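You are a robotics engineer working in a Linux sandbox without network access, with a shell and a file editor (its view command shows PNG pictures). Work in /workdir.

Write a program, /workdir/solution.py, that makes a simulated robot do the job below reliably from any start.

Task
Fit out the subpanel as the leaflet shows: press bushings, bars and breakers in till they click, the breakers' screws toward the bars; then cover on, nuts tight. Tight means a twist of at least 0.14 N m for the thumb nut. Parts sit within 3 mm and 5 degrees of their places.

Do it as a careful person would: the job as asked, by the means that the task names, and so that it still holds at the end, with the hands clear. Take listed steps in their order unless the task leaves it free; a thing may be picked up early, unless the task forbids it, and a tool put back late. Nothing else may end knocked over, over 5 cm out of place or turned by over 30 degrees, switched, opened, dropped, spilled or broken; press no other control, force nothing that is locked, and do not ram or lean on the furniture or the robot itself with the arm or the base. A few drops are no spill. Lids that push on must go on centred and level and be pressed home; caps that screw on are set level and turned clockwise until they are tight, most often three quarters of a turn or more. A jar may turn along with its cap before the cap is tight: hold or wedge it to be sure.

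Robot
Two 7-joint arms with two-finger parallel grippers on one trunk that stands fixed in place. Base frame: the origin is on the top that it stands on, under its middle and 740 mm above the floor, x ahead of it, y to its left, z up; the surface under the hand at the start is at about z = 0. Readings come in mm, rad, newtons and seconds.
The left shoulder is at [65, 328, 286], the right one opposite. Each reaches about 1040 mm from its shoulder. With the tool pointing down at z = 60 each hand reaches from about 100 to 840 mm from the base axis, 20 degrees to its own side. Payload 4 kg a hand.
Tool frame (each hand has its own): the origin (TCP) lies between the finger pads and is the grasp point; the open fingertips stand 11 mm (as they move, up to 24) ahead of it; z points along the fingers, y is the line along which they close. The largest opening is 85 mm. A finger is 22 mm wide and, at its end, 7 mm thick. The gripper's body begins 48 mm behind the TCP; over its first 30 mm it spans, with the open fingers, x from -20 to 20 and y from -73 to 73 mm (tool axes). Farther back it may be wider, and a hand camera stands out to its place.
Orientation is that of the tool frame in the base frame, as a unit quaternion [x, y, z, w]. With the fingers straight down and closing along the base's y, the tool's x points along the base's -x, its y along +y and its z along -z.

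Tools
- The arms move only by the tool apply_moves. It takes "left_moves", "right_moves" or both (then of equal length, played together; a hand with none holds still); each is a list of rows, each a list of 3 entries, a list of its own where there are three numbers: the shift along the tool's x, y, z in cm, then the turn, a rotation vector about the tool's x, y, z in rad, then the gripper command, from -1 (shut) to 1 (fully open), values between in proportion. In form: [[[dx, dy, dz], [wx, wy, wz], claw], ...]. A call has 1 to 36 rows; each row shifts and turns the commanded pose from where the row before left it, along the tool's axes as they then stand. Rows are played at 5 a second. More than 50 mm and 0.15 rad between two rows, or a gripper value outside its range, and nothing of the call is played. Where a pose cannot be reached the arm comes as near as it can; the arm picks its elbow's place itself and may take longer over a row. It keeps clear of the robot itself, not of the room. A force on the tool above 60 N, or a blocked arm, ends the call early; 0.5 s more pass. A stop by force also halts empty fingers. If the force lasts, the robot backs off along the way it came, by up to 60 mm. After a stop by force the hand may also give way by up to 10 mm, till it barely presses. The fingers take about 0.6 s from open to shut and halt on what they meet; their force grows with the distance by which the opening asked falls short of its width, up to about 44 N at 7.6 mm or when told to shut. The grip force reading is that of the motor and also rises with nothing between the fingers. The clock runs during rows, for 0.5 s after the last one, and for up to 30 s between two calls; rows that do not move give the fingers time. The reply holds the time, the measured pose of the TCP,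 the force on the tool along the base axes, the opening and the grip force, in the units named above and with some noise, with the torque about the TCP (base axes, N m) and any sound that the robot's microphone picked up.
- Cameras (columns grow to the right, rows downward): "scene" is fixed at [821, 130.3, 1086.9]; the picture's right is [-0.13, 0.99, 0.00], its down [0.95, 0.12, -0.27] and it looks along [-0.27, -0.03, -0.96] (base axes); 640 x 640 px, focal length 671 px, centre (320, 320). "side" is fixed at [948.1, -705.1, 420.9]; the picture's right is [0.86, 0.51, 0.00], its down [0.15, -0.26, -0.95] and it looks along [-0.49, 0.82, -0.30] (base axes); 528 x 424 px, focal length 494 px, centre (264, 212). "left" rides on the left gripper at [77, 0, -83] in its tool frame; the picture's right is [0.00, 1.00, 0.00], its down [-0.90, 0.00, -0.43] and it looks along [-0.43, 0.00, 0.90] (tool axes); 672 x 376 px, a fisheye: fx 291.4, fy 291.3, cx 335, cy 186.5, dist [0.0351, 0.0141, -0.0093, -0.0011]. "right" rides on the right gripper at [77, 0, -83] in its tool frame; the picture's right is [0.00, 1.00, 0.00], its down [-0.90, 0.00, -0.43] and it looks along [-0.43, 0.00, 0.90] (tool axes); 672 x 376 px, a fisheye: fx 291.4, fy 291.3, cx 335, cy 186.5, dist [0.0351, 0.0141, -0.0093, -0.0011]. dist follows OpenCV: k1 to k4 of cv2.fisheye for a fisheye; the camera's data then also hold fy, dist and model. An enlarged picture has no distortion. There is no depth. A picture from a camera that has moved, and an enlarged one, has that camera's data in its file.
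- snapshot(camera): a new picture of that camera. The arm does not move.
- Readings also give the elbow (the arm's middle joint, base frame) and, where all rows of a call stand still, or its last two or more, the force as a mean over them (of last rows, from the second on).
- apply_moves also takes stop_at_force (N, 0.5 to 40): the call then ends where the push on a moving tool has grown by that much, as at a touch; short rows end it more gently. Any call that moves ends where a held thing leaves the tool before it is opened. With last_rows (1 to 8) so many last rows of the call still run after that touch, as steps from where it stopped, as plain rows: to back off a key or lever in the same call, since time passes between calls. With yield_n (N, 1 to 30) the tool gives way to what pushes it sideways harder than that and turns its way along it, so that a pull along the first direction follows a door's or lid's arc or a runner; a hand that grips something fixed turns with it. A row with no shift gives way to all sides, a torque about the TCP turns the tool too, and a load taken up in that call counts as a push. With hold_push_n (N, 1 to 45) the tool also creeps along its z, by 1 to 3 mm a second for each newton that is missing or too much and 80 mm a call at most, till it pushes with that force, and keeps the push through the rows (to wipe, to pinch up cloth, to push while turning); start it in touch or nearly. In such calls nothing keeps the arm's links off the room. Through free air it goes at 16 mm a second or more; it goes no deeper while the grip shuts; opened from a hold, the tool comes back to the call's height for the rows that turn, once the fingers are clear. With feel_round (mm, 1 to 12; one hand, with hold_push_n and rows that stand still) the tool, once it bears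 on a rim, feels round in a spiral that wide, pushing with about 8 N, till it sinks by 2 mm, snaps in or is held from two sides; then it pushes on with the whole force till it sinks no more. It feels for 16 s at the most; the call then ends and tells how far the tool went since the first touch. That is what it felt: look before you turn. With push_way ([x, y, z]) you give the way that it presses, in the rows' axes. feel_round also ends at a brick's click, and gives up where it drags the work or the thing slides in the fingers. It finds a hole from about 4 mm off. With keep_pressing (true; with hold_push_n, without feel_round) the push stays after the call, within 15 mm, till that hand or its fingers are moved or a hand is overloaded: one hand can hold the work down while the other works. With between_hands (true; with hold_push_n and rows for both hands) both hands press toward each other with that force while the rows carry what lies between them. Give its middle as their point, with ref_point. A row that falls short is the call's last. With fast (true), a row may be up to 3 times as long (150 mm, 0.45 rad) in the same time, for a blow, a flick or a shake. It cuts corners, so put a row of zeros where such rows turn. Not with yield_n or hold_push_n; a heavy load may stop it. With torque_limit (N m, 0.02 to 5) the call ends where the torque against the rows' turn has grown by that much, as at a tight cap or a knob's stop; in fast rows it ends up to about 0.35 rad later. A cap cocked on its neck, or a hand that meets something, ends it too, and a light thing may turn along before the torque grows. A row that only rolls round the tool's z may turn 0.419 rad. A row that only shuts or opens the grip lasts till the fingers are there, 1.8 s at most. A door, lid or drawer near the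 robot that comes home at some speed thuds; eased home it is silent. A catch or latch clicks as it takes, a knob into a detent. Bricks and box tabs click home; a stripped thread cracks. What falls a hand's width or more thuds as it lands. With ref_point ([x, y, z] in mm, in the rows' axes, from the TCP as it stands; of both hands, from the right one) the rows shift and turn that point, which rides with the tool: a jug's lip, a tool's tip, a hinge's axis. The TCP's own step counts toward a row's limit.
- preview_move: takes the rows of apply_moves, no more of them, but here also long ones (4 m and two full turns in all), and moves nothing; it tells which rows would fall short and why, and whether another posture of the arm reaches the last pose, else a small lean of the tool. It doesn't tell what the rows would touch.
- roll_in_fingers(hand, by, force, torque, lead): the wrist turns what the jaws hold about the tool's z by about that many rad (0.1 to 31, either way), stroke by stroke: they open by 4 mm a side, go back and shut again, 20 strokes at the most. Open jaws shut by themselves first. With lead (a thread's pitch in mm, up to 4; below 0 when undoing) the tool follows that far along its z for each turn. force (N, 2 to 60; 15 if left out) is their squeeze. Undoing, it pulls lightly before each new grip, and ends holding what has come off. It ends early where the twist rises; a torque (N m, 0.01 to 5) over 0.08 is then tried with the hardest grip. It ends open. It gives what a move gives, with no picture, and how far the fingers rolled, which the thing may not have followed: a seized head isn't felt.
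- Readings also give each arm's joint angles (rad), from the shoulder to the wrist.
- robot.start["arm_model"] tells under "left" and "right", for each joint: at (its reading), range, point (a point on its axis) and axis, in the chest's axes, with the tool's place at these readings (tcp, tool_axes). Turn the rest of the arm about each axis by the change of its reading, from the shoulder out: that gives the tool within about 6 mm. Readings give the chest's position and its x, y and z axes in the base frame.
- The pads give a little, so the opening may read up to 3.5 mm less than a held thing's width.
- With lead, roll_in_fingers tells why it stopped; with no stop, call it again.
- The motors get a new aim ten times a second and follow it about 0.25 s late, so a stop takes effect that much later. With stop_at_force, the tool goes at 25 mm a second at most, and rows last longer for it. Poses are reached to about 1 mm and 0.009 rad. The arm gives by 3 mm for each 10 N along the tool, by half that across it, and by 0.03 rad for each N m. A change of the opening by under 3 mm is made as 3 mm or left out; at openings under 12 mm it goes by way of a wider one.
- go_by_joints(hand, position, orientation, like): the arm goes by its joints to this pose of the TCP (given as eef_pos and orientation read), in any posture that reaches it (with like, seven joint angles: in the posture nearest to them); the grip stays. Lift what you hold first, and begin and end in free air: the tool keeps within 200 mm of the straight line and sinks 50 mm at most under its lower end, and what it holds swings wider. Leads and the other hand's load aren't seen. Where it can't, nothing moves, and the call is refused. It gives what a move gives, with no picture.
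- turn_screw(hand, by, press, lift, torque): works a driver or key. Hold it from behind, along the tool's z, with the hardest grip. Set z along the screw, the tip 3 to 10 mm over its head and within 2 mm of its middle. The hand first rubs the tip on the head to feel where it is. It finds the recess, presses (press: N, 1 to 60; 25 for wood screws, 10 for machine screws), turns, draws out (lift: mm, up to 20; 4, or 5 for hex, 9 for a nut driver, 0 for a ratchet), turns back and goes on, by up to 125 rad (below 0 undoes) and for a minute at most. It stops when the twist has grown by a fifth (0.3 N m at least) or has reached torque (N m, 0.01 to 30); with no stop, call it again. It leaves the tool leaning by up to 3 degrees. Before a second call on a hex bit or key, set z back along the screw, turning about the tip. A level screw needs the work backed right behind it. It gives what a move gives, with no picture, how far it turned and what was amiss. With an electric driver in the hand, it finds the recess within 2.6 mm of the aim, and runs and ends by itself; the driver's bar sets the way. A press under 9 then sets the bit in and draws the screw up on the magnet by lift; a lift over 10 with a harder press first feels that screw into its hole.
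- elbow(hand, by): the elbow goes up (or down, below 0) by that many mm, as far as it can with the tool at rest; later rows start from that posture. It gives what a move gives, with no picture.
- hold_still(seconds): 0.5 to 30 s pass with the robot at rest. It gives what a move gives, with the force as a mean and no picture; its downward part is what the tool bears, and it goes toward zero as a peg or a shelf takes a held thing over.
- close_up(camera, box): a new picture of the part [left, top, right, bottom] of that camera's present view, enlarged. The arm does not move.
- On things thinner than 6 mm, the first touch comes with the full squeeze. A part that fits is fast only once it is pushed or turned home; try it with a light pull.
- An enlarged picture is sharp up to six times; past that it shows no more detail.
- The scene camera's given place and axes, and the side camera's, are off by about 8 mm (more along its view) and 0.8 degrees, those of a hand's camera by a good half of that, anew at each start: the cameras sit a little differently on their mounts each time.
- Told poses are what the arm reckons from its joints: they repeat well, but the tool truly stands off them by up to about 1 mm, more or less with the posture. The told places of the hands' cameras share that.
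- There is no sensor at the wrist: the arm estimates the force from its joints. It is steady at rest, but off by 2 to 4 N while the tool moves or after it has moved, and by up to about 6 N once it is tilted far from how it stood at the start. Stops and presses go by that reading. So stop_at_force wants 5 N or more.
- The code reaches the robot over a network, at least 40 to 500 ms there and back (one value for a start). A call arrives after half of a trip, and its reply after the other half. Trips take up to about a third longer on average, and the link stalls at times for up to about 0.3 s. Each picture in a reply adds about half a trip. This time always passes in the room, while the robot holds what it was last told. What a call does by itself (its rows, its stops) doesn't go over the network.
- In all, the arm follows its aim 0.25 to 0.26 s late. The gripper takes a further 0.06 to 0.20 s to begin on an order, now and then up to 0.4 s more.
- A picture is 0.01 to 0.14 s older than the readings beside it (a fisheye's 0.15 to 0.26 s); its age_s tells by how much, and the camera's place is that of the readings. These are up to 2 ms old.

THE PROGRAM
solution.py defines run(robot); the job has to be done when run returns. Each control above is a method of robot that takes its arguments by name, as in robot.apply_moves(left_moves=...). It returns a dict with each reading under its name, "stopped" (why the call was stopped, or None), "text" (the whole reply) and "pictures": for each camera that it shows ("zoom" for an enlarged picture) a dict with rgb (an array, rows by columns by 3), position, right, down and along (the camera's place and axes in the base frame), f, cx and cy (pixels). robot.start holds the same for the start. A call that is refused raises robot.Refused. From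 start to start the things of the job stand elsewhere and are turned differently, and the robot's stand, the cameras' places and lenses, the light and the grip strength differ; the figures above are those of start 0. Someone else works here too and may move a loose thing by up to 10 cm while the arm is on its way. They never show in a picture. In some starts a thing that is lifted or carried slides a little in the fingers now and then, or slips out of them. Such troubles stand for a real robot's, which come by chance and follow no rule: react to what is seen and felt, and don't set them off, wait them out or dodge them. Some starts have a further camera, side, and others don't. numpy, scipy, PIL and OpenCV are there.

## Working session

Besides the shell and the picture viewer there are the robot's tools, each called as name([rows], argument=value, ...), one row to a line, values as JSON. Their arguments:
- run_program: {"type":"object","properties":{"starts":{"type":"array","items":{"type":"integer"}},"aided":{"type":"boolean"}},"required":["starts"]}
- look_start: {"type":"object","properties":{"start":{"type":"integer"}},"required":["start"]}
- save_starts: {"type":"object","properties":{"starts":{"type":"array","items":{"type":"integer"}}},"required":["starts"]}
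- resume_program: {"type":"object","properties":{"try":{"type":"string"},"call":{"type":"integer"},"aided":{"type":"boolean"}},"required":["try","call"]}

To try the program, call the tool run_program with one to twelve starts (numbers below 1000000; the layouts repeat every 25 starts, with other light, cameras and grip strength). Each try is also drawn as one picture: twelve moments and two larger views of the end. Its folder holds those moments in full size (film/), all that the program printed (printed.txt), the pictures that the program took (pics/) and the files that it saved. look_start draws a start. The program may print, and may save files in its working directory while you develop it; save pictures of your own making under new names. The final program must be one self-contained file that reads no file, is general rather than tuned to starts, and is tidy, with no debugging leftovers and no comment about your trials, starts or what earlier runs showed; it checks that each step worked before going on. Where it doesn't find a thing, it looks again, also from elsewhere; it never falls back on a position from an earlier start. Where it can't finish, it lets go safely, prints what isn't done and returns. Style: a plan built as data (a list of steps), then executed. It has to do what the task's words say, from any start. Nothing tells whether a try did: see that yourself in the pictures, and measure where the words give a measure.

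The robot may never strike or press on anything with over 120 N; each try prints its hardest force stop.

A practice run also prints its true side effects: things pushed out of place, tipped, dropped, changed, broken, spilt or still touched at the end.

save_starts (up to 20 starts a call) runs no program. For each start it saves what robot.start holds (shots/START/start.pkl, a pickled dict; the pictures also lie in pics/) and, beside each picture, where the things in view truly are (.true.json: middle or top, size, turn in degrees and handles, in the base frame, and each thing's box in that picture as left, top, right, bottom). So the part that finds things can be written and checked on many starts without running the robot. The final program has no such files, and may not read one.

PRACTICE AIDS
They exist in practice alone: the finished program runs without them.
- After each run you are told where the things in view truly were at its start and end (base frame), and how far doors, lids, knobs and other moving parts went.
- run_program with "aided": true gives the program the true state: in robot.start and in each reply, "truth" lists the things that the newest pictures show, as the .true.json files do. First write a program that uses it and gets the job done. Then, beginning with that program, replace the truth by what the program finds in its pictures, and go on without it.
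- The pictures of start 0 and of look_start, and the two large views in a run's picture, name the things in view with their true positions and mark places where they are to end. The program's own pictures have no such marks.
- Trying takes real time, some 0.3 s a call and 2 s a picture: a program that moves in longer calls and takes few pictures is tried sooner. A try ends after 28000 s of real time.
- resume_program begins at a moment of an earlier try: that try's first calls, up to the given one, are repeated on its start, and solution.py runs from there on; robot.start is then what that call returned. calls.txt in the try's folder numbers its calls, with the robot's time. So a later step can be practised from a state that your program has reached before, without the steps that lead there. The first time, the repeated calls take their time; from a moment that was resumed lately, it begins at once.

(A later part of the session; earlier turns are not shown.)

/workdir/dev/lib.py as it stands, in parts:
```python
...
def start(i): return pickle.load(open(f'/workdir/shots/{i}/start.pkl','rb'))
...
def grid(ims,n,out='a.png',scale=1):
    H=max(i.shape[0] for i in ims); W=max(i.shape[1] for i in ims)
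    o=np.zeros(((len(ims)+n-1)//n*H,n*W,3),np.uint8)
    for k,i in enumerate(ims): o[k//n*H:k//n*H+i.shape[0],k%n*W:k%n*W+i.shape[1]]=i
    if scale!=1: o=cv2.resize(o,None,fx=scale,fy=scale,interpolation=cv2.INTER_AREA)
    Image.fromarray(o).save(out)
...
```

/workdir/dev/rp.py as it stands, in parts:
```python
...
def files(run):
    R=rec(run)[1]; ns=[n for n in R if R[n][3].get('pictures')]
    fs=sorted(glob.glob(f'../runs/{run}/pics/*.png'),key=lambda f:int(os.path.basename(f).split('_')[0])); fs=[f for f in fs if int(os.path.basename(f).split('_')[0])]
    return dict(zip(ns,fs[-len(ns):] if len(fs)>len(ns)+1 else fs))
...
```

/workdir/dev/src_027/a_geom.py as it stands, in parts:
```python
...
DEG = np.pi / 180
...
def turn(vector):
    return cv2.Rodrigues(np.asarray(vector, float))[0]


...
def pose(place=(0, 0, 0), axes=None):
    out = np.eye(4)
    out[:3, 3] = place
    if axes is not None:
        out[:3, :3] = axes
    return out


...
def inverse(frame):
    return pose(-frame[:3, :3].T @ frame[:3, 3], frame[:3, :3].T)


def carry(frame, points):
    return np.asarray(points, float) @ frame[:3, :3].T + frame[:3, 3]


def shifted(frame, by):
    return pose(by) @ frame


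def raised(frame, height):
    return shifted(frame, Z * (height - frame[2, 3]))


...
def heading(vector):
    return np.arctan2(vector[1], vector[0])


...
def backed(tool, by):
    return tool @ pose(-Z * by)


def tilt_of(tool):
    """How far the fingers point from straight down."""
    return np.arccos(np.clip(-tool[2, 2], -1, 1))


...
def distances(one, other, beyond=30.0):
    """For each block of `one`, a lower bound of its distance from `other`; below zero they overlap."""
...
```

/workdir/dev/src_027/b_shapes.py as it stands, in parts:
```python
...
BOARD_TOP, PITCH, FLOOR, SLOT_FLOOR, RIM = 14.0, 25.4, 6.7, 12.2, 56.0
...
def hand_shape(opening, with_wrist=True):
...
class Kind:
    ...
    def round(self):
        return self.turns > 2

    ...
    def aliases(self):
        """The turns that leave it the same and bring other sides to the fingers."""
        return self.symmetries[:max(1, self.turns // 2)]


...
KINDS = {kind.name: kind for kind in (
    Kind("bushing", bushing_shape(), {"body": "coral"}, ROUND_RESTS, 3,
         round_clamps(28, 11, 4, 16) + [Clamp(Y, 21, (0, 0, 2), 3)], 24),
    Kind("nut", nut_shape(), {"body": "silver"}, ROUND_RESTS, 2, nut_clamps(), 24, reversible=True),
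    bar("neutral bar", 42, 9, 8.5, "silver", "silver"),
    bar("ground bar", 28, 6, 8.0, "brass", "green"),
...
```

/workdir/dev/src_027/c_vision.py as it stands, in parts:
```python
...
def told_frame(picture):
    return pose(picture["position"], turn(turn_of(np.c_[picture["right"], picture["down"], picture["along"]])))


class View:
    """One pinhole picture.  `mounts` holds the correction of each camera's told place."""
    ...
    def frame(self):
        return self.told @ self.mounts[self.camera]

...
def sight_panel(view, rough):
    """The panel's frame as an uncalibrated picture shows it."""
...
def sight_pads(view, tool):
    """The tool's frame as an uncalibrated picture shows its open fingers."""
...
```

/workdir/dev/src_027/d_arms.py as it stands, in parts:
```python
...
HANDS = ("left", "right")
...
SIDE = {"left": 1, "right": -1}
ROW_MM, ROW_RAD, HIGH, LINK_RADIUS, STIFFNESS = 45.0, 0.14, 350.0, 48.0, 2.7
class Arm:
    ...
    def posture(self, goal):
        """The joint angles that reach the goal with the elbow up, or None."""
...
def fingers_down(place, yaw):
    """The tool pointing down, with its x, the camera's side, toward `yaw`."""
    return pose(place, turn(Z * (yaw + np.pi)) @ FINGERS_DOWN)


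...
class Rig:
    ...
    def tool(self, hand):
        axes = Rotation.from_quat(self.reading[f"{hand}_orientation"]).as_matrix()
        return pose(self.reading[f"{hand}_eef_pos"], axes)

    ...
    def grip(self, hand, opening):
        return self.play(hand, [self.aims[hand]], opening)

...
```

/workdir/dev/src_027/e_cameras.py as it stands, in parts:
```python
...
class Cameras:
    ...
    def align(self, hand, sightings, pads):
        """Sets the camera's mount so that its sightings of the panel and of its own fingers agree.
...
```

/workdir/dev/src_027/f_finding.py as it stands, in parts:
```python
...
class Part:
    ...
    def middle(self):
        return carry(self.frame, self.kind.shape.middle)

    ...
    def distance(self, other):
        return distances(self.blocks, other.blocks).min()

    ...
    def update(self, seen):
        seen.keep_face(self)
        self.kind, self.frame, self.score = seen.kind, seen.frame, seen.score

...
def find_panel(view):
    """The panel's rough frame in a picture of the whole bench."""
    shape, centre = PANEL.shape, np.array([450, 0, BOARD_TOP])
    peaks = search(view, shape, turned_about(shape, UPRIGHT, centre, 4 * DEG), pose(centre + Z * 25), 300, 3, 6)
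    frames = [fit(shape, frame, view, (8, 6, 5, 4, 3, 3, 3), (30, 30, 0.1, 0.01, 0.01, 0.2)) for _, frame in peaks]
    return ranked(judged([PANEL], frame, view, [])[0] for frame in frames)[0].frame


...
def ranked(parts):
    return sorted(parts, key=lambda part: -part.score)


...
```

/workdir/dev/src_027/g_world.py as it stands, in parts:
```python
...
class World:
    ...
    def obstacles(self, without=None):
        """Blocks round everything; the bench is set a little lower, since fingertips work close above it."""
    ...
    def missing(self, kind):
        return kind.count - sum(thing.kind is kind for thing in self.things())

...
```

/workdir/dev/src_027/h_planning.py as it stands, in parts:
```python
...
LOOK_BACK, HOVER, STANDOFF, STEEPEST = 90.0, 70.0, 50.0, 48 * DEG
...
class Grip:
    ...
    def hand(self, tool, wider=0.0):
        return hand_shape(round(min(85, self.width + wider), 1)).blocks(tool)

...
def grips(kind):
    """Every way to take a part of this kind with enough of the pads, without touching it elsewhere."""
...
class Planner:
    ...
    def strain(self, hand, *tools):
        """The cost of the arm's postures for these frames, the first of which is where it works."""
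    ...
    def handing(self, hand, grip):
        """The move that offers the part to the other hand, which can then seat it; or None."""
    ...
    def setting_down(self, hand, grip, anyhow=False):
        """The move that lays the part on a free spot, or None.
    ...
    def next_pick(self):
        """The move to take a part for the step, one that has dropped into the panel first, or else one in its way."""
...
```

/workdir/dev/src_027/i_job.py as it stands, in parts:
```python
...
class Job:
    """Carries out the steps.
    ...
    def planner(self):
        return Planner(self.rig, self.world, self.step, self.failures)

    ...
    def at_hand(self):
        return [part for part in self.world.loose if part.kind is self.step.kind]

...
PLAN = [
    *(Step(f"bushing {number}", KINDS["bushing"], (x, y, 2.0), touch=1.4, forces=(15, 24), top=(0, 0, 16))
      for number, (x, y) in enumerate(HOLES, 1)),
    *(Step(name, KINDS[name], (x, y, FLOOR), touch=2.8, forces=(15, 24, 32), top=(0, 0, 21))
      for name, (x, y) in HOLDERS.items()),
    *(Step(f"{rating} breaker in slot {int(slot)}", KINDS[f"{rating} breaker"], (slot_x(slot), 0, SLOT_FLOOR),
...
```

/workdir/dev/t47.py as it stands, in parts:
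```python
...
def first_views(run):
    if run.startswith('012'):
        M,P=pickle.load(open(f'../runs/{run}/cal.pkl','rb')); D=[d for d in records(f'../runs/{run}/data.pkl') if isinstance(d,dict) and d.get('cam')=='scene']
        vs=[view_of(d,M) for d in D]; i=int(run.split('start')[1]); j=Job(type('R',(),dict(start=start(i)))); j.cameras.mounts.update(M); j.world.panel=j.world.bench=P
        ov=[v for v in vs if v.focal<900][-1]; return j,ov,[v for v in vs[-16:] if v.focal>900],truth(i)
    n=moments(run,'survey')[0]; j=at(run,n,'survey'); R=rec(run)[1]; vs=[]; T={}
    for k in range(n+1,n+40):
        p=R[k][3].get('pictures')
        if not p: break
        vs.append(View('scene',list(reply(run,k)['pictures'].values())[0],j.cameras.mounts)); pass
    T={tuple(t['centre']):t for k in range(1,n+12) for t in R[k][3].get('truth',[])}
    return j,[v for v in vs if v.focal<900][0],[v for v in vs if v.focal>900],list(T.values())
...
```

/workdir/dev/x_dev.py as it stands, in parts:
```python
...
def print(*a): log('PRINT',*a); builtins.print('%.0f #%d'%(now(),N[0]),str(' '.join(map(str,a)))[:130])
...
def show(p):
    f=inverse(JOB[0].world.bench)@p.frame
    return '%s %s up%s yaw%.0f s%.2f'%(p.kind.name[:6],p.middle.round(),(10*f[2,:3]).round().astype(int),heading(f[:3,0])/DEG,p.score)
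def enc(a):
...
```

```bash
cd /workdir/dev; cat src/d_arms.py | sed -n 95,250p; sed -n '/^class View/,/^def /p' src/c_vision.py; sed -n '/^class Kind/,$p' src/b_shapes.py
```

```text
def arc(start, goal, centre, height, bulge, long_way):
    """Up to a height, round the centre and down again; halfway it bulges upward and inward."""
    ends = [raised(frame, max(height, frame[2, 3])) for frame in (start, goal)]
    swing, twist = swing_and_twist(*ends)
    twist -= long_way * 2 * np.pi * np.sign(twist)
    a, b = (np.r_[np.linalg.norm(end[:2, 3] - centre[:2]), heading(end[:3, 3] - centre), end[2, 3]] for end in ends)
    length = np.linalg.norm(np.abs(b - a) * [1, max(a[0], b[0]), 1] + 4 * bulge * np.array([0.5, 0, 1]))
    count = int(max(length / ROW_MM, np.hypot(np.linalg.norm(swing), twist) / ROW_RAD)) + 1
    frames = line(start, ends[0]) if ends[0][2, 3] > start[2, 3] else []
    for share in np.arange(1, count + 1) / count:
        radius, angle, z = a + share * (b - a) + 4 * share * (1 - share) * bulge * np.array([-0.5, 0, 1])
        frames.append(pose((centre[0] + radius * np.cos(angle), centre[1] + radius * np.sin(angle), z),
                           turn(share * swing) @ start[:3, :3] @ turn(share * twist * Z)))
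    return frames + (line(ends[1], goal) if ends[1][2, 3] > goal[2, 3] else [])


class Trouble(Exception):
    """A step did not go as it should; it may work when tried afresh."""


class Rig:
    """The robot's calls, in frames and millimetres.  `aims` are the frames that the tools were last sent to."""

    def __init__(self, robot):
        self.robot, self.reading = robot, robot.start
        self.arms = {hand: Arm(robot.start, hand) for hand in HANDS}
        self.asked, self.clicks = {hand: 85.0 for hand in HANDS}, 0
        self.aims = {hand: self.tool(hand) for hand in HANDS}

    def call(self, name, **arguments):
        try:
            reply = getattr(self.robot, name)(**arguments)
        except self.robot.Refused as refusal:
            raise Trouble(f"{name} was refused: {refusal}") from None
        self.clicks += "snap" in reply["text"].partition("heard")[2]
        if "left_eef_pos" in reply:
            self.reading = reply
            if name != "elbow" and "hand" in arguments:
                self.aims[arguments["hand"]] = self.tool(arguments["hand"])
        return reply

    def tool(self, hand):
        axes = Rotation.from_quat(self.reading[f"{hand}_orientation"]).as_matrix()
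        return pose(self.reading[f"{hand}_eef_pos"], axes)

    def joints(self, hand):
        return np.array(self.reading[f"{hand}_joint angles"])

    def width(self, hand):
        return self.reading[f"{hand}_grip_width"]

    def force(self, hand):
        return np.array(self.reading[f"{hand}_contact_force"])

    def blocks(self, hand):
        points = self.arms[hand].links(self.joints(hand))
        links = [np.r_[point, [LINK_RADIUS] * 3, np.eye(3).ravel()] for point in points]
        return np.r_[hand_shape(round(self.width(hand))).blocks(self.tool(hand)), links]

    def play(self, hand, frames, opening=None, **options):
        """Moves the tool through the frames; gives the last reply."""
        if opening is not None:
            self.asked[hand] = float(np.clip(opening, 0, 85))
        before, rows = self.aims[hand], []
        for frame in frames:
            step = inverse(before) @ frame
            rows.append([list(step[:3, 3] / 10), list(turn_of(step)), self.asked[hand] / 42.5 - 1])
            before = frame
        for first in range(0, len(rows), 36):
            reply = self.call("apply_moves", **{f"{hand}_moves": rows[first:first + 36]}, **options)
            if reply["stopped"]:
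                break
        self.aims[hand] = self.tool(hand) if reply["stopped"] else before
        return reply

    def go(self, hand, goal, opening=None, step=ROW_MM, **options):
        return self.play(hand, line(self.aims[hand], goal, step), opening, **options)

    def grip(self, hand, opening):
        return self.play(hand, [self.aims[hand]], opening)

    def push(self, hand, force, **options):
        """Presses straight down; the arm gives, so its aim then lies deeper than the tool."""
        aim = self.aims[hand]
        reply = self.play(hand, [aim] * 4, hold_push_n=force, push_way=list(-aim[2, :3]), **options)
        self.aims[hand] = shifted(self.tool(hand), -Z * max(0.0, self.force(hand)[2]) / STIFFNESS)
        return reply

    def by_joints(self, hand, goal, like):
        return self.call("go_by_joints", hand=hand, position=list(goal[:3, 3]), like=list(like),
                         orientation=list(Rotation.from_matrix(goal[:3, :3]).as_quat()))

    def route(self, hand, goal, body, obstacles):
        """The cheapest free way to the goal, as stretches between which the elbow is raised."""
        arm, start = self.arms[hand], self.aims[hand]
        at_ends = distances(np.r_[body(start), body(goal)], obstacles).min() - 2
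        ways = [arc(start, goal, arm.shoulder, *options)
                for options in product((0, 190, 260, 350), (0, 90), (False, True))]
        for margin, frames in product((25, 14, 7), sorted(ways, key=len)):
            angles, stretches = self.joints(hand), [[]]
            checked = (frame for ends in zip([start] + frames, frames) for frame in line(*ends, margin))
            if any(distances(body(frame), obstacles).min() < min(margin, at_ends) for frame in checked):
                continue
            for before, frame in zip([start] + frames, frames):
                after = arm.follow(angles, frame)
                if (after is None or arm.slack(after) < 0.04 or abs(after[2] * np.sin(after[1])) > 0.5
                        or arm.room(after, obstacles) < 0):
                    angles = arm.follow(angles, before, True, 14)
                    after = None if angles is None else arm.follow(angles, frame)
                    stretches.append([])
                if after is None or arm.slack(after) < 0.03 or arm.room(after, obstacles) < 0:
                    break
                angles = after
                stretches[-1].append(frame)
            else:
                return stretches
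        return None

    def travel(self, hand, goal, body, obstacles, opening=None):
        """Takes a free way to the goal; failing that, the arm changes its posture high above the bench."""
        stretches = self.route(hand, goal, body, obstacles)
        if stretches is None:
            start, high = (raised(frame, HIGH + 30) for frame in (self.tool(hand), goal))
            like = self.arms[hand].posture(high)
            if like is None:
                raise Trouble(f"the {hand} hand has no free way")
            self.sure(self.go(hand, start))
            self.sure(self.by_joints(hand, high, like))
            stretches = self.route(hand, goal, body, obstacles)
            if stretches is None:
                raise Trouble(f"the {hand} hand has no free way down")
        for number, frames in enumerate(stretches):
            if number:
                self.call("elbow", hand=hand, by=300)
            if frames:
                self.sure(self.play(hand, frames, opening))
        self.settle(hand, goal, 2.0)

    def settle(self, hand, goal, within=0.5):
        """Lets the tool come to rest at the goal, and corrects what it still stands off."""
        for attempt in range(4):
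            distance, angle = gap(self.tool(hand), goal)
            if max(distance, 80 * angle) < within * (1 + attempt / 3):
                return
            if attempt:
                self.aims[hand] = self.tool(hand)
            self.sure(self.go(hand, goal))
        if gap(self.tool(hand), goal)[0] > within + 2:
            self.aims[hand] = self.tool(hand)
            raise Trouble(f"the {hand} hand does not reach its aim")

    @staticmethod
    def sure(reply):
        if reply["stopped"]:
            raise Trouble(reply["stopped"])
class View:
    """One pinhole picture.  `mounts` holds the correction of each camera's told place."""

    def __init__(self, camera, picture, mounts, screens=()):
        self.camera, self.mounts, self.screens = camera, mounts, list(screens)
        self.told = told_frame(picture)
        self.focal, self.centre = float(picture["f"]), np.array([picture["cx"], picture["cy"]], float) - 0.5
        self.rgb = picture["rgb"]
        self.size = np.array(self.rgb.shape[1::-1])
        self.tones = cv2.GaussianBlur(np.log(self.rgb.astype(np.float32) + 40), (0, 0), 0.8)
        self.brightness = np.log(np.percentile(self.rgb[::4, ::4].mean(2), 70) + 10)
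        self.unexplained = np.ones(self.rgb.shape[:2], np.uint8)

    @property
    def frame(self):
        return self.told @ self.mounts[self.camera]

    def project(self, points):
        local = carry(inverse(self.frame), points)
        depth = np.maximum(local[..., 2], 1.0)
        return self.centre + self.focal * local[..., :2] / depth[..., None], depth

    def point_at(self, pixel, height):
        eye, ray = self.frame[:3, 3], self.frame[:3, :3] @ np.r_[pixel - self.centre, self.focal]
        return eye + ray * (height - eye[2]) / ray[2]

    def pass_over(self, things):
        """Keeps searches from being drawn to the edges of these things."""
        self.unexplained[:] = 1
        for shape, frame, _ in things:
            pixels, depth = self.project(carry(frame, shape.corners))
            if depth.min() > 20:
                hull = cv2.convexHull(np.round(pixels).astype(np.int32))
                cv2.fillConvexPoly(self.unexplained, hull, 0)
                cv2.polylines(self.unexplained, [hull], True, 0, int(4 * self.focal / depth.mean()) + 1)

    def shows(self, points, others=(), border=4):
        pixels, _ = self.project(points)
        seen = ((pixels > border) & (pixels < self.size - 1 - border)).all(1)
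        eye = self.frame[:3, 3]
        for shape, frame, margin in self.screens + list(others):
            index = np.flatnonzero(seen)
            seen[index] = ~shape.hides(frame, eye, points[index], margin)
        return seen


def sample(image, pixels):
class Kind:
    """A sort of thing.

    rests: the ways it comes to lie, the upright one first, each with the turn after which it repeats.
    turns: how many turns about its z leave it the same.  leans: whether it often lies tilted on something.
    reversible: whether it looks the same upside down.  twins: the moves after which it looks much the same.
    """
    name: str
    shape: Shape
    colours: dict
    rests: list
    count: int = 1
    clamps: list = field(default_factory=list)
    turns: int = 1
    leans: bool = False
    reversible: bool = False
    twins: list = field(default_factory=list)

    @property
    def small(self):
        return self.shape.radius < 80

    @property
    def round(self):
        return self.turns > 2

    @property
    def slender(self):
        length, *across = self.shape.high - self.shape.low
        return length > 2 * max(across)

    @cached_property
    def symmetries(self):
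        return [spin(Z * FULL * k / self.turns) for k in range(self.turns)]

    @cached_property
    def flip(self):
        return pose(2 * self.shape.middle, turn(X * np.pi))

    @cached_property
    def aliases(self):
        """The turns that leave it the same and bring other sides to the fingers."""
        return self.symmetries[:max(1, self.turns // 2)]


def breaker(name, shape, body, toggle, count):
    rests = [(UPRIGHT, FULL), (turn(Y * np.pi / 2), FULL), (turn(-Y * np.pi / 2), FULL)]
    return Kind(name, shape, {"body": body, "mark": toggle, "metal": "brass"}, rests, count,
                breaker_clamps(shape.high[0]), leans=True, twins=[spin(Z * np.pi)])


def bar(name, half, screws, pitch, body, base):
    rests = [(UPRIGHT, np.pi), (turn(X * 94 * DEG), FULL)]
    return Kind(name, bar_shape(half, screws, pitch), {"body": body, "mark": base}, rests, 1, bar_clamps(half), 2,
                leans=True, twins=[pose(X * pitch), pose(-X * pitch)])


UPRIGHT, FULL = np.eye(3), 2 * np.pi
ROUND_RESTS = [(UPRIGHT, 0.01), (turn(X * np.pi), 0.01)] + [(turn(way * np.pi / 2), FULL) for way in (X, Y, -X, -Y)]
BENCH, BENCH_EDGES, PADS, SINGLE = bench_shape(), bench_edges(), pads_shape(), breaker_shape(1)
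ROW, STUD = row_shape(), stud_shape()
PANEL = Kind("panel", panel_shape(), {"mark": "coral"}, [(UPRIGHT, FULL)])
KINDS = {kind.name: kind for kind in (
    Kind("bushing", bushing_shape(), {"body": "coral"}, ROUND_RESTS, 3,
         round_clamps(28, 11, 4, 16) + [Clamp(Y, 21, (0, 0, 2), 3)], 24),
    Kind("nut", nut_shape(), {"body": "silver"}, ROUND_RESTS, 2, nut_clamps(), 24, reversible=True),
    bar("neutral bar", 42, 9, 8.5, "silver", "silver"),
    bar("ground bar", 28, 6, 8.0, "brass", "green"),
    breaker("60 A breaker", breaker_shape(2), "black", "orange", 1),
    breaker("30 A breaker", SINGLE, "white", "green", 1),
    breaker("20 A breaker", SINGLE, "grey", "red", 2),
    breaker("15 A breaker", SINGLE, "black", "blue", 3),
    Kind("cover", cover_shape(), {"body": "grey"}, [(UPRIGHT, np.pi)], 1,
         [Clamp(Y, 12, (0, y, 11), 7.5, True) for y in (-56, 56)], 2, True),
    Kind("leaflet", leaflet_shape(), {"body": "white", "left": "dull", "right": "dull", "front": "dull"},
         [(turn(-Z * 0.3) @ turn(X * 57 * DEG), 0.6)]),
    Kind("tray", tray_shape(), {"body": "red"}, [(UPRIGHT, np.pi / 2)]))}
COVER, NUT, LEAFLET = KINDS["cover"], KINDS["nut"], KINDS["leaflet"]
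```

```bash
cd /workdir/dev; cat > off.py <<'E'
"""Rebuilds a Job from the pictures of a run without rec.pkl."""
from lib import *
import lib
np.set_printoptions(precision=1)
def pic(run,n):
    f=glob.glob(f'../runs/{run}/pics/{n:03d}_*.png')[0]; d=json.load(open(f[:-3]+'json')); d['rgb']=np.array(Image.open(f).convert('RGB')); return d
def numbers(run): return sorted({int(os.path.basename(f).split('_')[0]) for f in glob.glob(f'../runs/{run}/pics/*.png')})[1:]
class R:
    class Refused(Exception): pass
    def __init__(s,i): s.start=start(i)
def parked(j,hand):
    b,arm=SIDE[hand]*65*DEG,j.rig.arms[hand]
    return fingers_down(np.r_[arm.shoulder[:2],HIGH]+turn(Z*b)@X*430,b)
def put(j,hand,tool,w=85):
    r=j.rig.reading=dict(j.rig.reading); r[f'{hand}_eef_pos']=tool[:3,3]; r[f'{hand}_orientation']=Rotation.from_matrix(tool[:3,:3]).as_quat(); r[f'{hand}_grip_width']=w
    q=j.rig.arms[hand].posture(tool)
    if q is not None: r[f'{hand}_joint angles']=q
    j.rig.aims[hand]=tool
def is_scene(j,p): return np.linalg.norm(np.array(p['position'])-j.cameras.lenses['scene']['position'])<1
def view(j,run,n,hand=None):
    p=pic(run,n)
    for h in HANDS: put(j,h,parked(j,h))
    cam='scene' if is_scene(j,p) else hand
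    if cam!='scene': put(j,hand,told_frame(p)@inverse(j.cameras.seats[hand]))
    return View(cam,p,j.cameras.mounts,[(hand_shape(85,h!=cam),j.rig.tool(h),2.) for h in HANDS])
def job(run,i):
    j=Job(R(i)); N=numbers(run); f=f'../runs/{run}/cal.pkl'
    if not os.path.exists(f):
        rough=find_panel(view(j,run,N[0])); v=view(j,run,N[1]); told,seen=v.told,sight_panel(v,rough)[1]; out=[]
        for h,ns in zip(HANDS,(N[2:8],N[8:14])):
            S,P=[],[]
            for a,b in zip(ns[::2],ns[1::2]):
                v=view(j,run,a,h); S.append((v.told,sight_panel(v,rough)[1])); v=view(j,run,b,h); s,fr=sight_pads(v,j.rig.tool(h))
                if s>.6: P.append((v.told,fr,j.rig.tool(h)))
            out.append(j.cameras.align(h,S,P))
        mean=np.mean(out,0); panel=pose(mean[:3,3],turn(Z*heading(mean[:3,0])))
        j.cameras.mounts['scene']=inverse(told)@panel@inverse(seen)@told; pickle.dump((dict(j.cameras.mounts),panel),open(f,'wb'))
    m,panel=pickle.load(open(f,'rb')); j.cameras.mounts.update(m); j.world.panel,j.world.bench=panel,raised(panel,BOARD_TOP); j.run=run
    for h in HANDS: put(j,h,parked(j,h))
    return j
def survey(j,n):
    """Survey with the overview n and the scene tiles nearest to it."""
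    W,run=j.world,j.run; tiles=[]
    for k in sorted(numbers(run),key=lambda k:abs(k-n-4)):
        f=glob.glob(f'../runs/{run}/pics/{k:03d}_*.json')[0]; d=json.load(open(f))
        if 'zoom' in f and is_scene(j,d) and abs(k-n)<60: tiles.append((k,d))
    def look(cam,pts):
        def off(t):
            fr=told_frame(t[1])@j.cameras.mounts['scene']; l=carry(inverse(fr),pts.mean(0)); u=np.array([t[1]['cx'],t[1]['cy']])+t[1]['f']*l[:2]/l[2]
            return round(np.linalg.norm(u-np.array(Image.open(f'../runs/{run}/pics/{t[0]:03d}_zoom.png').size)/2)/80)
        return view(j,run,min(tiles,key=off)[0])
    j.cameras.look=look; j.cameras.overview=lambda:view(j,run,n); W.survey()
def show(j,p):
    f=inverse(j.world.bench)@p.frame
    return '%s %s up%s yaw%.0f s%.2f'%(p.kind.name[:6],p.middle.round(),(10*f[2,:3]).round().astype(int),heading(f[:3,0])/DEG,p.score)
def save(parts,f): pickle.dump([(p.kind.name,p.frame,p.score) for p in parts],open(f,'wb'))
def load(f): return [Part(KINDS[k],fr,s) for k,fr,s in pickle.load(open(f,'rb'))]
E
cat > t90.py <<'E'
from off import *
run,i,n=sys.argv[1],int(sys.argv[2]),int(sys.argv[3])
j=job(run,i); print(j.world.panel[:3,3]); t=time.time(); survey(j,n); W=j.world
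print('\n'.join(show(j,p) for p in W.loose)); print('missing',[k.name for k in KINDS.values() if W.missing(k)>0],time.time()-t)
for k in KINDS.values():
    if W.missing(k)>0: print(k.name,[show(j,p) for p in ranked([p for p in W.leads if p.kind is k])[:6]])
save(W.loose,f'w{i}.pkl')
E
export OMP_NUM_THREADS=1; (python t90.py 027_start117 117 43 > o1.txt 2>&1 &  python t90.py 027_start116 116 43 > o2.txt 2>&1; wait); cat o1.txt o2.txt
```

```text
[414.7  11.1  14.4]
cover [ 250. -181.   36.] up[ 0  0 10] yaw90 s0.84
tray [634. 417.  13.] up[ 0  0 10] yaw-0 s0.68
60 A b [599. 258.  47.] up[ 0  0 10] yaw-0 s0.76
15 A b [723. 193.  26.] up[10  0  0] yaw138 s0.75
15 A b [631. 114.  47.] up[ 0  0 10] yaw-0 s0.68
15 A b [515. 177.  26.] up[10  0  0] yaw69 s0.64
neutra [704. 116.  21.] up[ 0 10 -1] yaw-85 s0.64
ground [778.  74.  21.] up[ 0 10 -1] yaw-2 s0.69
bushin [540. -88.  22.] up[ 0  0 10] yaw-1 s0.72
bushin [ 442. -222.   22.] up[ 0  0 10] yaw-3 s0.71
bushin [619. -19.  22.] up[ 0  0 10] yaw-3 s0.64
nut [ 495. -157.   19.] up[ 0  0 10] yaw-0 s0.75
nut [ 450. -139.   19.] up[ 0  0 10] yaw3 s0.72
missing ['30 A breaker', '20 A breaker', 'leaflet'] 28.722979307174683
30 A breaker ['30 A b [592.  75.  47.] up[ 0  0 10] yaw0 s0.55', '30 A b [592.  75.  47.] up[ 0  0 10] yaw0 s0.55', '30 A b [592.  75.  47.] up[ 0  0 10] yaw0 s0.47', '30 A b [592.  75.  47.] up[ 0  0 10] yaw0 s0.47', '30 A b [589.  77.  54.] up[ 0  2 10] yaw-180 s0.38', '30 A b [370. 183.  12.] up[-10   0   0] yaw-117 s0.27']
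20 A breaker ['20 A b [679. 281.  20.] up[ 9  0 -3] yaw-0 s0.49', '20 A b [370. 183.  12.] up[-10   0   0] yaw-117 s0.40', '20 A b [372. 183.  15.] up[-10  -1   0] yaw-156 s0.36', '20 A b [680. 280.  26.] up[10  0  0] yaw153 s0.28', '20 A b [680. 280.  26.] up[10  0  0] yaw-162 s0.27', '20 A b [681. 277.  33.] up[10 -2  0] yaw-94 s0.27']
leaflet ['leafle [236. 168. 134.] up[0 8 5] yaw1 s0.33', 'leafle [ 392. -204.  133.] up[0 8 5] yaw-0 s0.22', 'leafle [271. 139. 133.] up[0 8 5] yaw-8 s0.22', 'leafle [618.  22. 134.] up[0 8 5] yaw0 s0.21', 'leafle [182. 339. 133.] up[0 8 5] yaw-3 s0.15', 'leafle [557. 121. 133.] up[0 8 5] yaw-7 s0.15']
[413.3   9.7  13.9]
cover [ 249. -182.   36.] up[ 0  0 10] yaw90 s0.79
tray [635. 415.  13.] up[ 0  0 10] yaw0 s0.68
60 A b [599. 256.  47.] up[ 0  0 10] yaw-0 s0.79
15 A b [633. 162.  26.] up[10  0  0] yaw-10 s0.77
15 A b [705. 292.  12.] up[10  0  0] yaw48 s0.67
20 A b [708. 188.  47.] up[ 0  0 10] yaw-0 s0.64
30 A b [591.  72.  47.] up[ 0  0 10] yaw-0 s0.63
15 A b [534. 150.  26.] up[10  0  0] yaw79 s0.59
20 A b [518. 311.  22.] up[10 -1  2] yaw87 s0.59
neutra [676.  62.  21.] up[ 0 10 -1] yaw-178 s0.65
ground [792. 196.   7.] up[ 0 10 -1] yaw-82 s0.84
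bushin [ 456. -227.   22.] up[ 0  0 10] yaw-1 s0.74
bushin [ 522. -146.   22.] up[ 0  0 10] yaw-3 s0.72
bushin [ 458. -157.   22.] up[ 0  0 10] yaw1 s0.71
nut [712.  28.  19.] up[ 0  0 10] yaw8 s0.71
nut [631. -46.  20.] up[ 0  0 10] yaw-0 s0.68
leafle [245. 189. 134.] up[0 8 5] yaw1 s0.38
missing [] 26.76724624633789
```

```bash
cd /workdir/dev; cat > t91.py <<'E'
from off import *
import lib
j=job('027_start117',117); W=j.world; W.loose=[p for p in load('w117.pkl') if p.kind.name!='bushing']
def lie(kind,mid,rest,yaw):
    k=KINDS[kind]; return Part(k,pose(mid,W.bench[:3,:3]@turn(Z*yaw*DEG)@rest)@pose(-k.shape.middle),.7)
W.loose+=[lie('30 A breaker',(592,75,47),np.eye(3),0),lie('20 A breaker',(679,281,20),turn(-X*.3)@turn(-Y*np.pi/2),0),lie('20 A breaker',(521,301,23),turn(-Y*np.pi/2),90)]
if len(sys.argv)>1: W.loose.append(lie('leaflet',(236,168,134),turn(X*57*DEG),1))
W.seats=[(s.kind,s.seat) for s in PLAN[:3]]; j.step=PLAN[3]
t=time.time(); P=j.planner(); m=P.next_pick(); print(m and (m.hand,show(j,m.part),m.cost,m.grip.width,tilt_of(m.tool)/DEG),time.time()-t)
part=j.at_hand()[0]; print([(show(j,o),round(o.distance(part),1)) for o in W.loose if o is not part and o.distance(part)<80])
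around=W.obstacles(part); import collections; C=collections.Counter()
for same,g in product(range(len(part.kind.aliases)),grips(part.kind)):
    tool=part.frame@part.kind.aliases[same]@g.frame
    if tilt_of(tool)>=STEEPEST: continue
    a=distances(g.hand(tool,9),around,1).min()>=.7
    b=a and distances(np.concatenate([g.hand(tool)]+[g.hand(backed(tool,k),9) for k in (0,18,45,90)]),around,5).min()>.7
    for h in HANDS:
        s=b and P.strain(h,tool,backed(tool,LOOK_BACK),shifted(tool,Z*80)) is not None
        C[round(g.width),round(tilt_of(tool)/DEG/15)*15,h,'acc%d%d'%(a,b),'arm%d'%s,s and 'hand%d down%d'%(bool(P.handing(h,g)),bool(P.setting_down(h,g)))]+=1
for k in sorted(C,key=str): print(k,C[k])
E
export OMP_NUM_THREADS=1; python t91.py; sed -n '/^class Clamp/,/^class Kind/p' src/b_shapes.py; sed -n 1,94p src/d_arms.py
```

```text
('left', 'neutra [704. 116.  21.] up[ 0 10 -1] yaw-85 s0.64', np.float64(12.232309554662132), 21, np.float64(4.002946712755737)) 4.406625747680664
[('cover [ 250. -181.   36.] up[ 0  0 10] yaw90 s0.84', np.float64(30.0)), ('tray [634. 417.  13.] up[ 0  0 10] yaw-0 s0.68', np.float64(30.0)), ('60 A b [599. 258.  47.] up[ 0  0 10] yaw-0 s0.76', np.float64(30.0)), ('15 A b [723. 193.  26.] up[10  0  0] yaw138 s0.75', np.float64(29.5)), ('15 A b [631. 114.  47.] up[ 0  0 10] yaw-0 s0.68', np.float64(26.9)), ('15 A b [515. 177.  26.] up[10  0  0] yaw69 s0.64', np.float64(30.0)), ('ground [778.  74.  21.] up[ 0 10 -1] yaw-2 s0.69', np.float64(28.7)), ('nut [ 495. -157.   19.] up[ 0  0 10] yaw-0 s0.75', np.float64(30.0)), ('nut [ 450. -139.   19.] up[ 0  0 10] yaw3 s0.72', np.float64(30.0)), ('30 A b [592.  75.  47.] up[ 0  0 10] yaw-0 s0.70', np.float64(30.0)), ('20 A b [679. 281.  20.] up[10 -3  0] yaw90 s0.70', np.float64(30.0)), ('20 A b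 [521. 301.  23.] up[10  0  0] yaw90 s0.70', np.float64(30.0))]
(21, 0, 'left', 'acc00', 'arm0', np.False_) 6
(21, 0, 'left', 'acc11', 'arm1', 'hand0 down1') 6
(21, 0, 'left', 'acc11', 'arm1', 'hand1 down1') 6
(21, 0, 'right', 'acc00', 'arm0', np.False_) 6
(21, 0, 'right', 'acc11', 'arm0', False) 12
(21, 15, 'left', 'acc00', 'arm0', np.False_) 22
(21, 15, 'left', 'acc10', 'arm0', np.False_) 2
(21, 15, 'left', 'acc11', 'arm0', False) 8
(21, 15, 'left', 'acc11', 'arm1', 'hand1 down1') 4
(21, 15, 'right', 'acc00', 'arm0', np.False_) 22
(21, 15, 'right', 'acc10', 'arm0', np.False_) 2
(21, 15, 'right', 'acc11', 'arm0', False) 12
(21, 30, 'left', 'acc00', 'arm0', np.False_) 29
(21, 30, 'left', 'acc11', 'arm0', False) 6
(21, 30, 'left', 'acc11', 'arm1', 'hand0 down1') 1
(21, 30, 'right', 'acc00', 'arm0', np.False_) 29
(21, 30, 'right', 'acc11', 'arm0', False) 7
(21, 45, 'left', 'acc00', 'arm0', np.False_) 36
(21, 45, 'right', 'acc00', 'arm0', np.False_) 36
(79, 0, 'left', 'acc00', 'arm0', np.False_) 6
(79, 0, 'left', 'acc11', 'arm1', 'hand1 down1') 6
(79, 0, 'right', 'acc00', 'arm0', np.False_) 6
(79, 0, 'right', 'acc11', 'arm0', False) 6
(79, 15, 'left', 'acc00', 'arm0', np.False_) 10
(79, 15, 'left', 'acc11', 'arm1', 'hand1 down1') 6
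(79, 15, 'right', 'acc00', 'arm0', np.False_) 10
(79, 15, 'right', 'acc11', 'arm0', False) 6
(79, 30, 'left', 'acc00', 'arm0', np.False_) 8
(79, 30, 'left', 'acc10', 'arm0', np.False_) 2
(79, 30, 'left', 'acc11', 'arm0', False) 8
(79, 30, 'right', 'acc00', 'arm0', np.False_) 8
(79, 30, 'right', 'acc10', 'arm0', np.False_) 2
(79, 30, 'right', 'acc11', 'arm0', False) 8
class Clamp:
    """Two faces that the fingers can take, the point between them, and how far the tips may pass that point."""
    axis: np.ndarray
    width: float
    centre: tuple
    depth: float
    seats: bool = False
    cost: float = 0.0


def breaker_clamps(half):
    clamps = [Clamp(Y, 44, (x, 0, 51), 6, True) for x in (0, 2.5)]
    for x in (half - 10, 10 - half):
        clamps += [Clamp(Y, 72, (x, 0, 22), 10), Clamp(Z, 58, (x, -12, 29), 8)]
        clamps += [Clamp(Z, 44, (x, y, 22), 8) for y in (-35, 35)]
    return clamps + [Clamp(X, 2 * half, (0, y, 29), 10) for y in (-22, 0, 22)]


def round_clamps(width, middle, depth, height):
    clamps = [Clamp(axis, width, (0, 0, middle), depth, True) for axis in (X, Y)]
    return clamps + [Clamp(Z, height, (0, 0, height / 2), depth)]


def nut_clamps():
    return round_clamps(20.4, 7, 2.5, 11) + [Clamp(axis, 20.4, (0, 0, z), 2.5) for axis in (X, Y) for z in (3.3, 7.7)]


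def bar_clamps(half):
    clamps = [Clamp(Y, 12.2, (x, 0, 15), 4, True) for x in (0, -8, 8)]
    clamps += [Clamp(X, 2 * half, (0, 0, z), 4, cost=abs(z - 7) / 8) for z in (-7, -2, 7, 12, 16) if half < 38]
    clamps += [Clamp(X, 2 * half - 4.8, (0, 0, z), 4, cost=z / 7) for z in (21.5, 26, 30)]
    for x in (half - 9, 0, 9 - half):
        clamps += [Clamp(Z, 21, (x, 0, 10.5), 4), Clamp(Y, 14, (x, 0, 5), 4)]
    return clamps + [Clamp(Y, 12.2, (x, 0, 15), 4) for x in (half - 12, 12 - half)]


@dataclass(eq=False)
class Kind:
# ---------------------------------------------------------------- the arms

HANDS = ("left", "right")
OTHER = {"left": "right", "right": "left"}
SIDE = {"left": 1, "right": -1}
ROW_MM, ROW_RAD, HIGH, LINK_RADIUS, STIFFNESS = 45.0, 0.14, 350.0, 48.0, 2.7


class Arm:
    """The joints of one arm: where they put the tool, and how they follow it."""

    def __init__(self, start, hand):
        model = start["arm_model"][hand]
        chest = pose(start["chest position"], np.array(start["chest axes"]).T)
        self.zero, self.range = np.array(model["at"]), np.array(model["range"])
        self.points, self.axes = carry(chest, model["point"]), unit(np.array(model["axis"])) @ chest[:3, :3].T
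        self.tool = chest @ pose(model["tcp"], turn(turn_of(np.array(model["tool_axes"]).T)))
        self.twists = np.zeros((7, 4, 4))
        for twist, point, axis in zip(self.twists, self.points, self.axes):
            twist[:3, :3] = np.cross(np.eye(3), axis)
            twist[:3, 3] = -twist[:3, :3] @ point
        self.squares = self.twists @ self.twists
        self.shoulder = np.r_[self.points[0, :2], self.points[1, 2]]

    def chain(self, angles):
        """The tool's frame, and a point and the direction of each joint's axis."""
        change = (angles - self.zero)[:, None, None]
        moves = np.eye(4) + np.sin(change) * self.twists + (1 - np.cos(change)) * self.squares
        for k in range(1, 7):
            moves[k] = moves[k - 1] @ moves[k]
        points = (moves[:, :3, :3] @ self.points[..., None])[..., 0] + moves[:, :3, 3]
        return moves[6] @ self.tool, points, (moves[:, :3, :3] @ self.axes[..., None])[..., 0]

    def follow(self, angles, goal, raise_elbow=False, rounds=4):
        """The joint angles after the tool has gone to the goal, or None if it does not get there."""
        angles = np.array(angles, float)
        for _ in range(rounds):
            tool, points, axes = self.chain(angles)
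            error = np.r_[(goal[:3, 3] - tool[:3, 3]) / 1000, cv2.Rodrigues(goal[:3, :3] @ tool[:3, :3].T)[0].ravel()]
            if np.abs(error).max() < 2e-3 and not (raise_elbow and abs(angles[2]) > 0.03):
                return angles
            arms = (tool[:3, 3] - points) / 1000
            linear = axes[:, [1, 2, 0]] * arms[:, [2, 0, 1]] - axes[:, [2, 0, 1]] * arms[:, [1, 2, 0]]
            rates = np.vstack([linear.T, axes.T] + [np.eye(7)[2]] * raise_elbow)
            error = np.r_[error, [-angles[2]] * raise_elbow]
            change = rates.T @ np.linalg.solve(rates @ rates.T + 1e-5 * np.eye(len(rates)), error)
            angles += change * min(1.0, 0.5 / (np.abs(change).max() + 1e-9))
        return None

    def slack(self, angles):
        """How far the joints are from their ends and the elbow from being straight."""
        return min((angles - self.range[:, 0]).min(), (self.range[:, 1] - angles).min(), angles[3] - 0.3)

    def posture(self, goal):
        """The joint angles that reach the goal with the elbow up, or None."""
        wrist = goal[:3, 3] - 309.5 * goal[:3, 2] - self.shoulder
        if not 235 < np.linalg.norm(wrist) < 730:
            return None
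        angles = np.array([0, 0.5, 0, 1.5, 0, 1.1, 0])
        tool = self.chain(angles)[0]
        angles[0] = self.axes[0, 2] * (heading(wrist) - heading(tool[:3, 3] - self.shoulder))
        tool, _, axes = self.chain(angles)
        angles[6] = swing_and_twist(tool, goal)[1] * np.sign(axes[6] @ tool[:3, 2])
        angles = self.follow(angles, goal, True, 14)
        return None if angles is None else (angles + np.pi) % (2 * np.pi) - np.pi

    def links(self, angles):
        """Points along the upper arm and the forearm."""
        shoulder, elbow, wrist = self.chain(angles)[1][1::2]
        shares = np.arange(1, 8)[:, None] / 7
        return np.r_[shoulder + shares * (elbow - shoulder), elbow + shares * (wrist - elbow)]

    def room(self, angles, obstacles):
        return np.sqrt((np.maximum(outside(self.links(angles), obstacles), 0) ** 2).sum(2).min()) - LINK_RADIUS


def swing_and_twist(start, goal):
    """The least turn that brings one z onto the other, and the roll about z that is then left."""
    swing = swing_between(start[:3, 2], goal[:3, 2])
    return swing, heading((turn(swing) @ start[:3, :3]).T @ goal[:3, 0])


def fingers_down(place, yaw):
    """The tool pointing down, with its x, the camera's side, toward `yaw`."""
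    return pose(place, turn(Z * (yaw + np.pi)) @ FINGERS_DOWN)


def line(start, goal, step=ROW_MM):
    distance, angle = gap(start, goal)
    count = int(max(distance / step, angle / ROW_RAD)) + 1
    rotation = turn_of(inverse(start) @ goal)
    return [pose(start[:3, 3] + share * (goal - start)[:3, 3], start[:3, :3] @ turn(share * rotation))
            for share in np.arange(1, count + 1) / count]
```

```bash
cd /workdir/dev; python - <<'E'
from off import *
run='027_start116'; j=job(run,116)
N=[n for n in numbers(run) if 655<n<1130]
H=[n for n in N if not is_scene(j,json.load(open(glob.glob(f'../runs/{run}/pics/{n:03d}_*.json')[0])))]
print(len(N),H)
ims=[]
for n in H[:24]:
    im=np.array(Image.open(f'../runs/{run}/pics/{n:03d}_zoom.png').convert('RGB').resize((300,300))); cv2.putText(im,str(n),(4,20),0,.7,(255,255,0),2); ims.append(im)
grid(ims,6,'a.png')
E
sed -n 612,700p ../runs/027_start116/calls.txt | awk '{print $1":"$2":"substr($4,1,5)}' | tr '\n' ' '
```

```text
255 [664, 675, 701, 702, 704, 705, 729, 730, 732, 733, 736, 737, 738, 740, 743, 744, 748, 749, 752, 754, 756, 758, 760, 762, 764, 770, 773, 774, 776, 778, 780, 785, 786, 790, 791, 792, 794, 796, 797, 799, 800, 801, 825, 826, 827, 828, 831, 832, 834, 835, 836, 838, 840, 843, 844, 847, 848, 850, 852, 855, 859, 861, 864, 866, 868, 871, 873, 875, 879, 880, 881, 885, 886, 889, 890, 891, 892, 906, 907, 908, 909, 911, 912, 913, 914, 938, 939, 941, 942, 943, 944, 946, 947, 950, 952, 955, 958, 961, 964, 966, 968, 971, 973, 977, 981, 982, 983, 985, 987, 989, 993, 997, 998, 999, 1000, 1003, 1009, 1010, 1013, 1014, 1036, 1037, 1039, 1040, 1041, 1043, 1044, 1049, 1051, 1053, 1055, 1056, 1058, 1063, 1065, 1068, 1072, 1074, 1076, 1078, 1082, 1085, 1088, 1093, 1094, 1095, 1100, 1101, 1102, 1103, 1105, 1107, 1109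]
612:1233.5:elbow 613:1236.7:apply 614:1237.7:apply 615:1238.7:apply 616:1238.9:snaps 617:1239.2:close 618:1239.6:close 619:1249.1:apply 620:1250.8:apply 621:1251.0:close 622:1253.6:apply 623:1254.7:apply 624:1255.6:apply 625:1256.6:apply 626:1258.5:apply 627:1260.3:apply 628:1261.9:apply 629:1269.8:apply 630:1277.0:apply 631:1278.8:apply 632:1279.0:close 633:1281.5:apply 634:1282.4:apply 635:1283.3:apply 636:1285.5:apply 637:1287.4:apply 638:1288.7:apply 639:1290.1:apply 640:1295.4:apply 641:1297.1:apply 642:1298.0:apply 643:1300.5:apply 644:1301.5:apply 645:1303.0:apply 646:1309.8:apply 647:1310.0:snaps 648:1310.4:close 649:1310.8:close 650:1311.2:close 651:1311.5:close 652:1311.9:close 653:1312.2:close 654:1312.6:close 655:1312.9:close 656:1332.4:apply 657:1332.6:close 658:1339.7:close 659:1358.2:apply 660:1358.4:close 661:1365.9:close 662:1388.4:apply 663:1388.6:close 664:1398.1:close 665:1407.7:close 666:1418.7:close 667:1433.6:close 668:1448.7:close 669:1460.2:close 670:1471.3:close 671:1483.5:close 672:1492.7:close 673:1508.6:close 674:1523.9:close 675:1535.5:close 676:1545.6:close 677:1555.8:close 678:1565.5:close 679:1573.7:close 680:1583.5:close 681:1596.6:apply 682:1596.8:close 683:1603.5:close 684:1619.2:apply 685:1619.4:close 686:1626.0:close 687:1642.5:apply 688:1642.7:close 689:1649.0:close 690:1662.4:close 691:1671.5:apply 692:1671.7:close 693:1688.0:apply 694:1688.9:apply 695:1689.1:close 696:1702.6:close 697:1711.0:apply 698:1712.0:apply 699:1712.9:apply 700:1713.1:close 
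```

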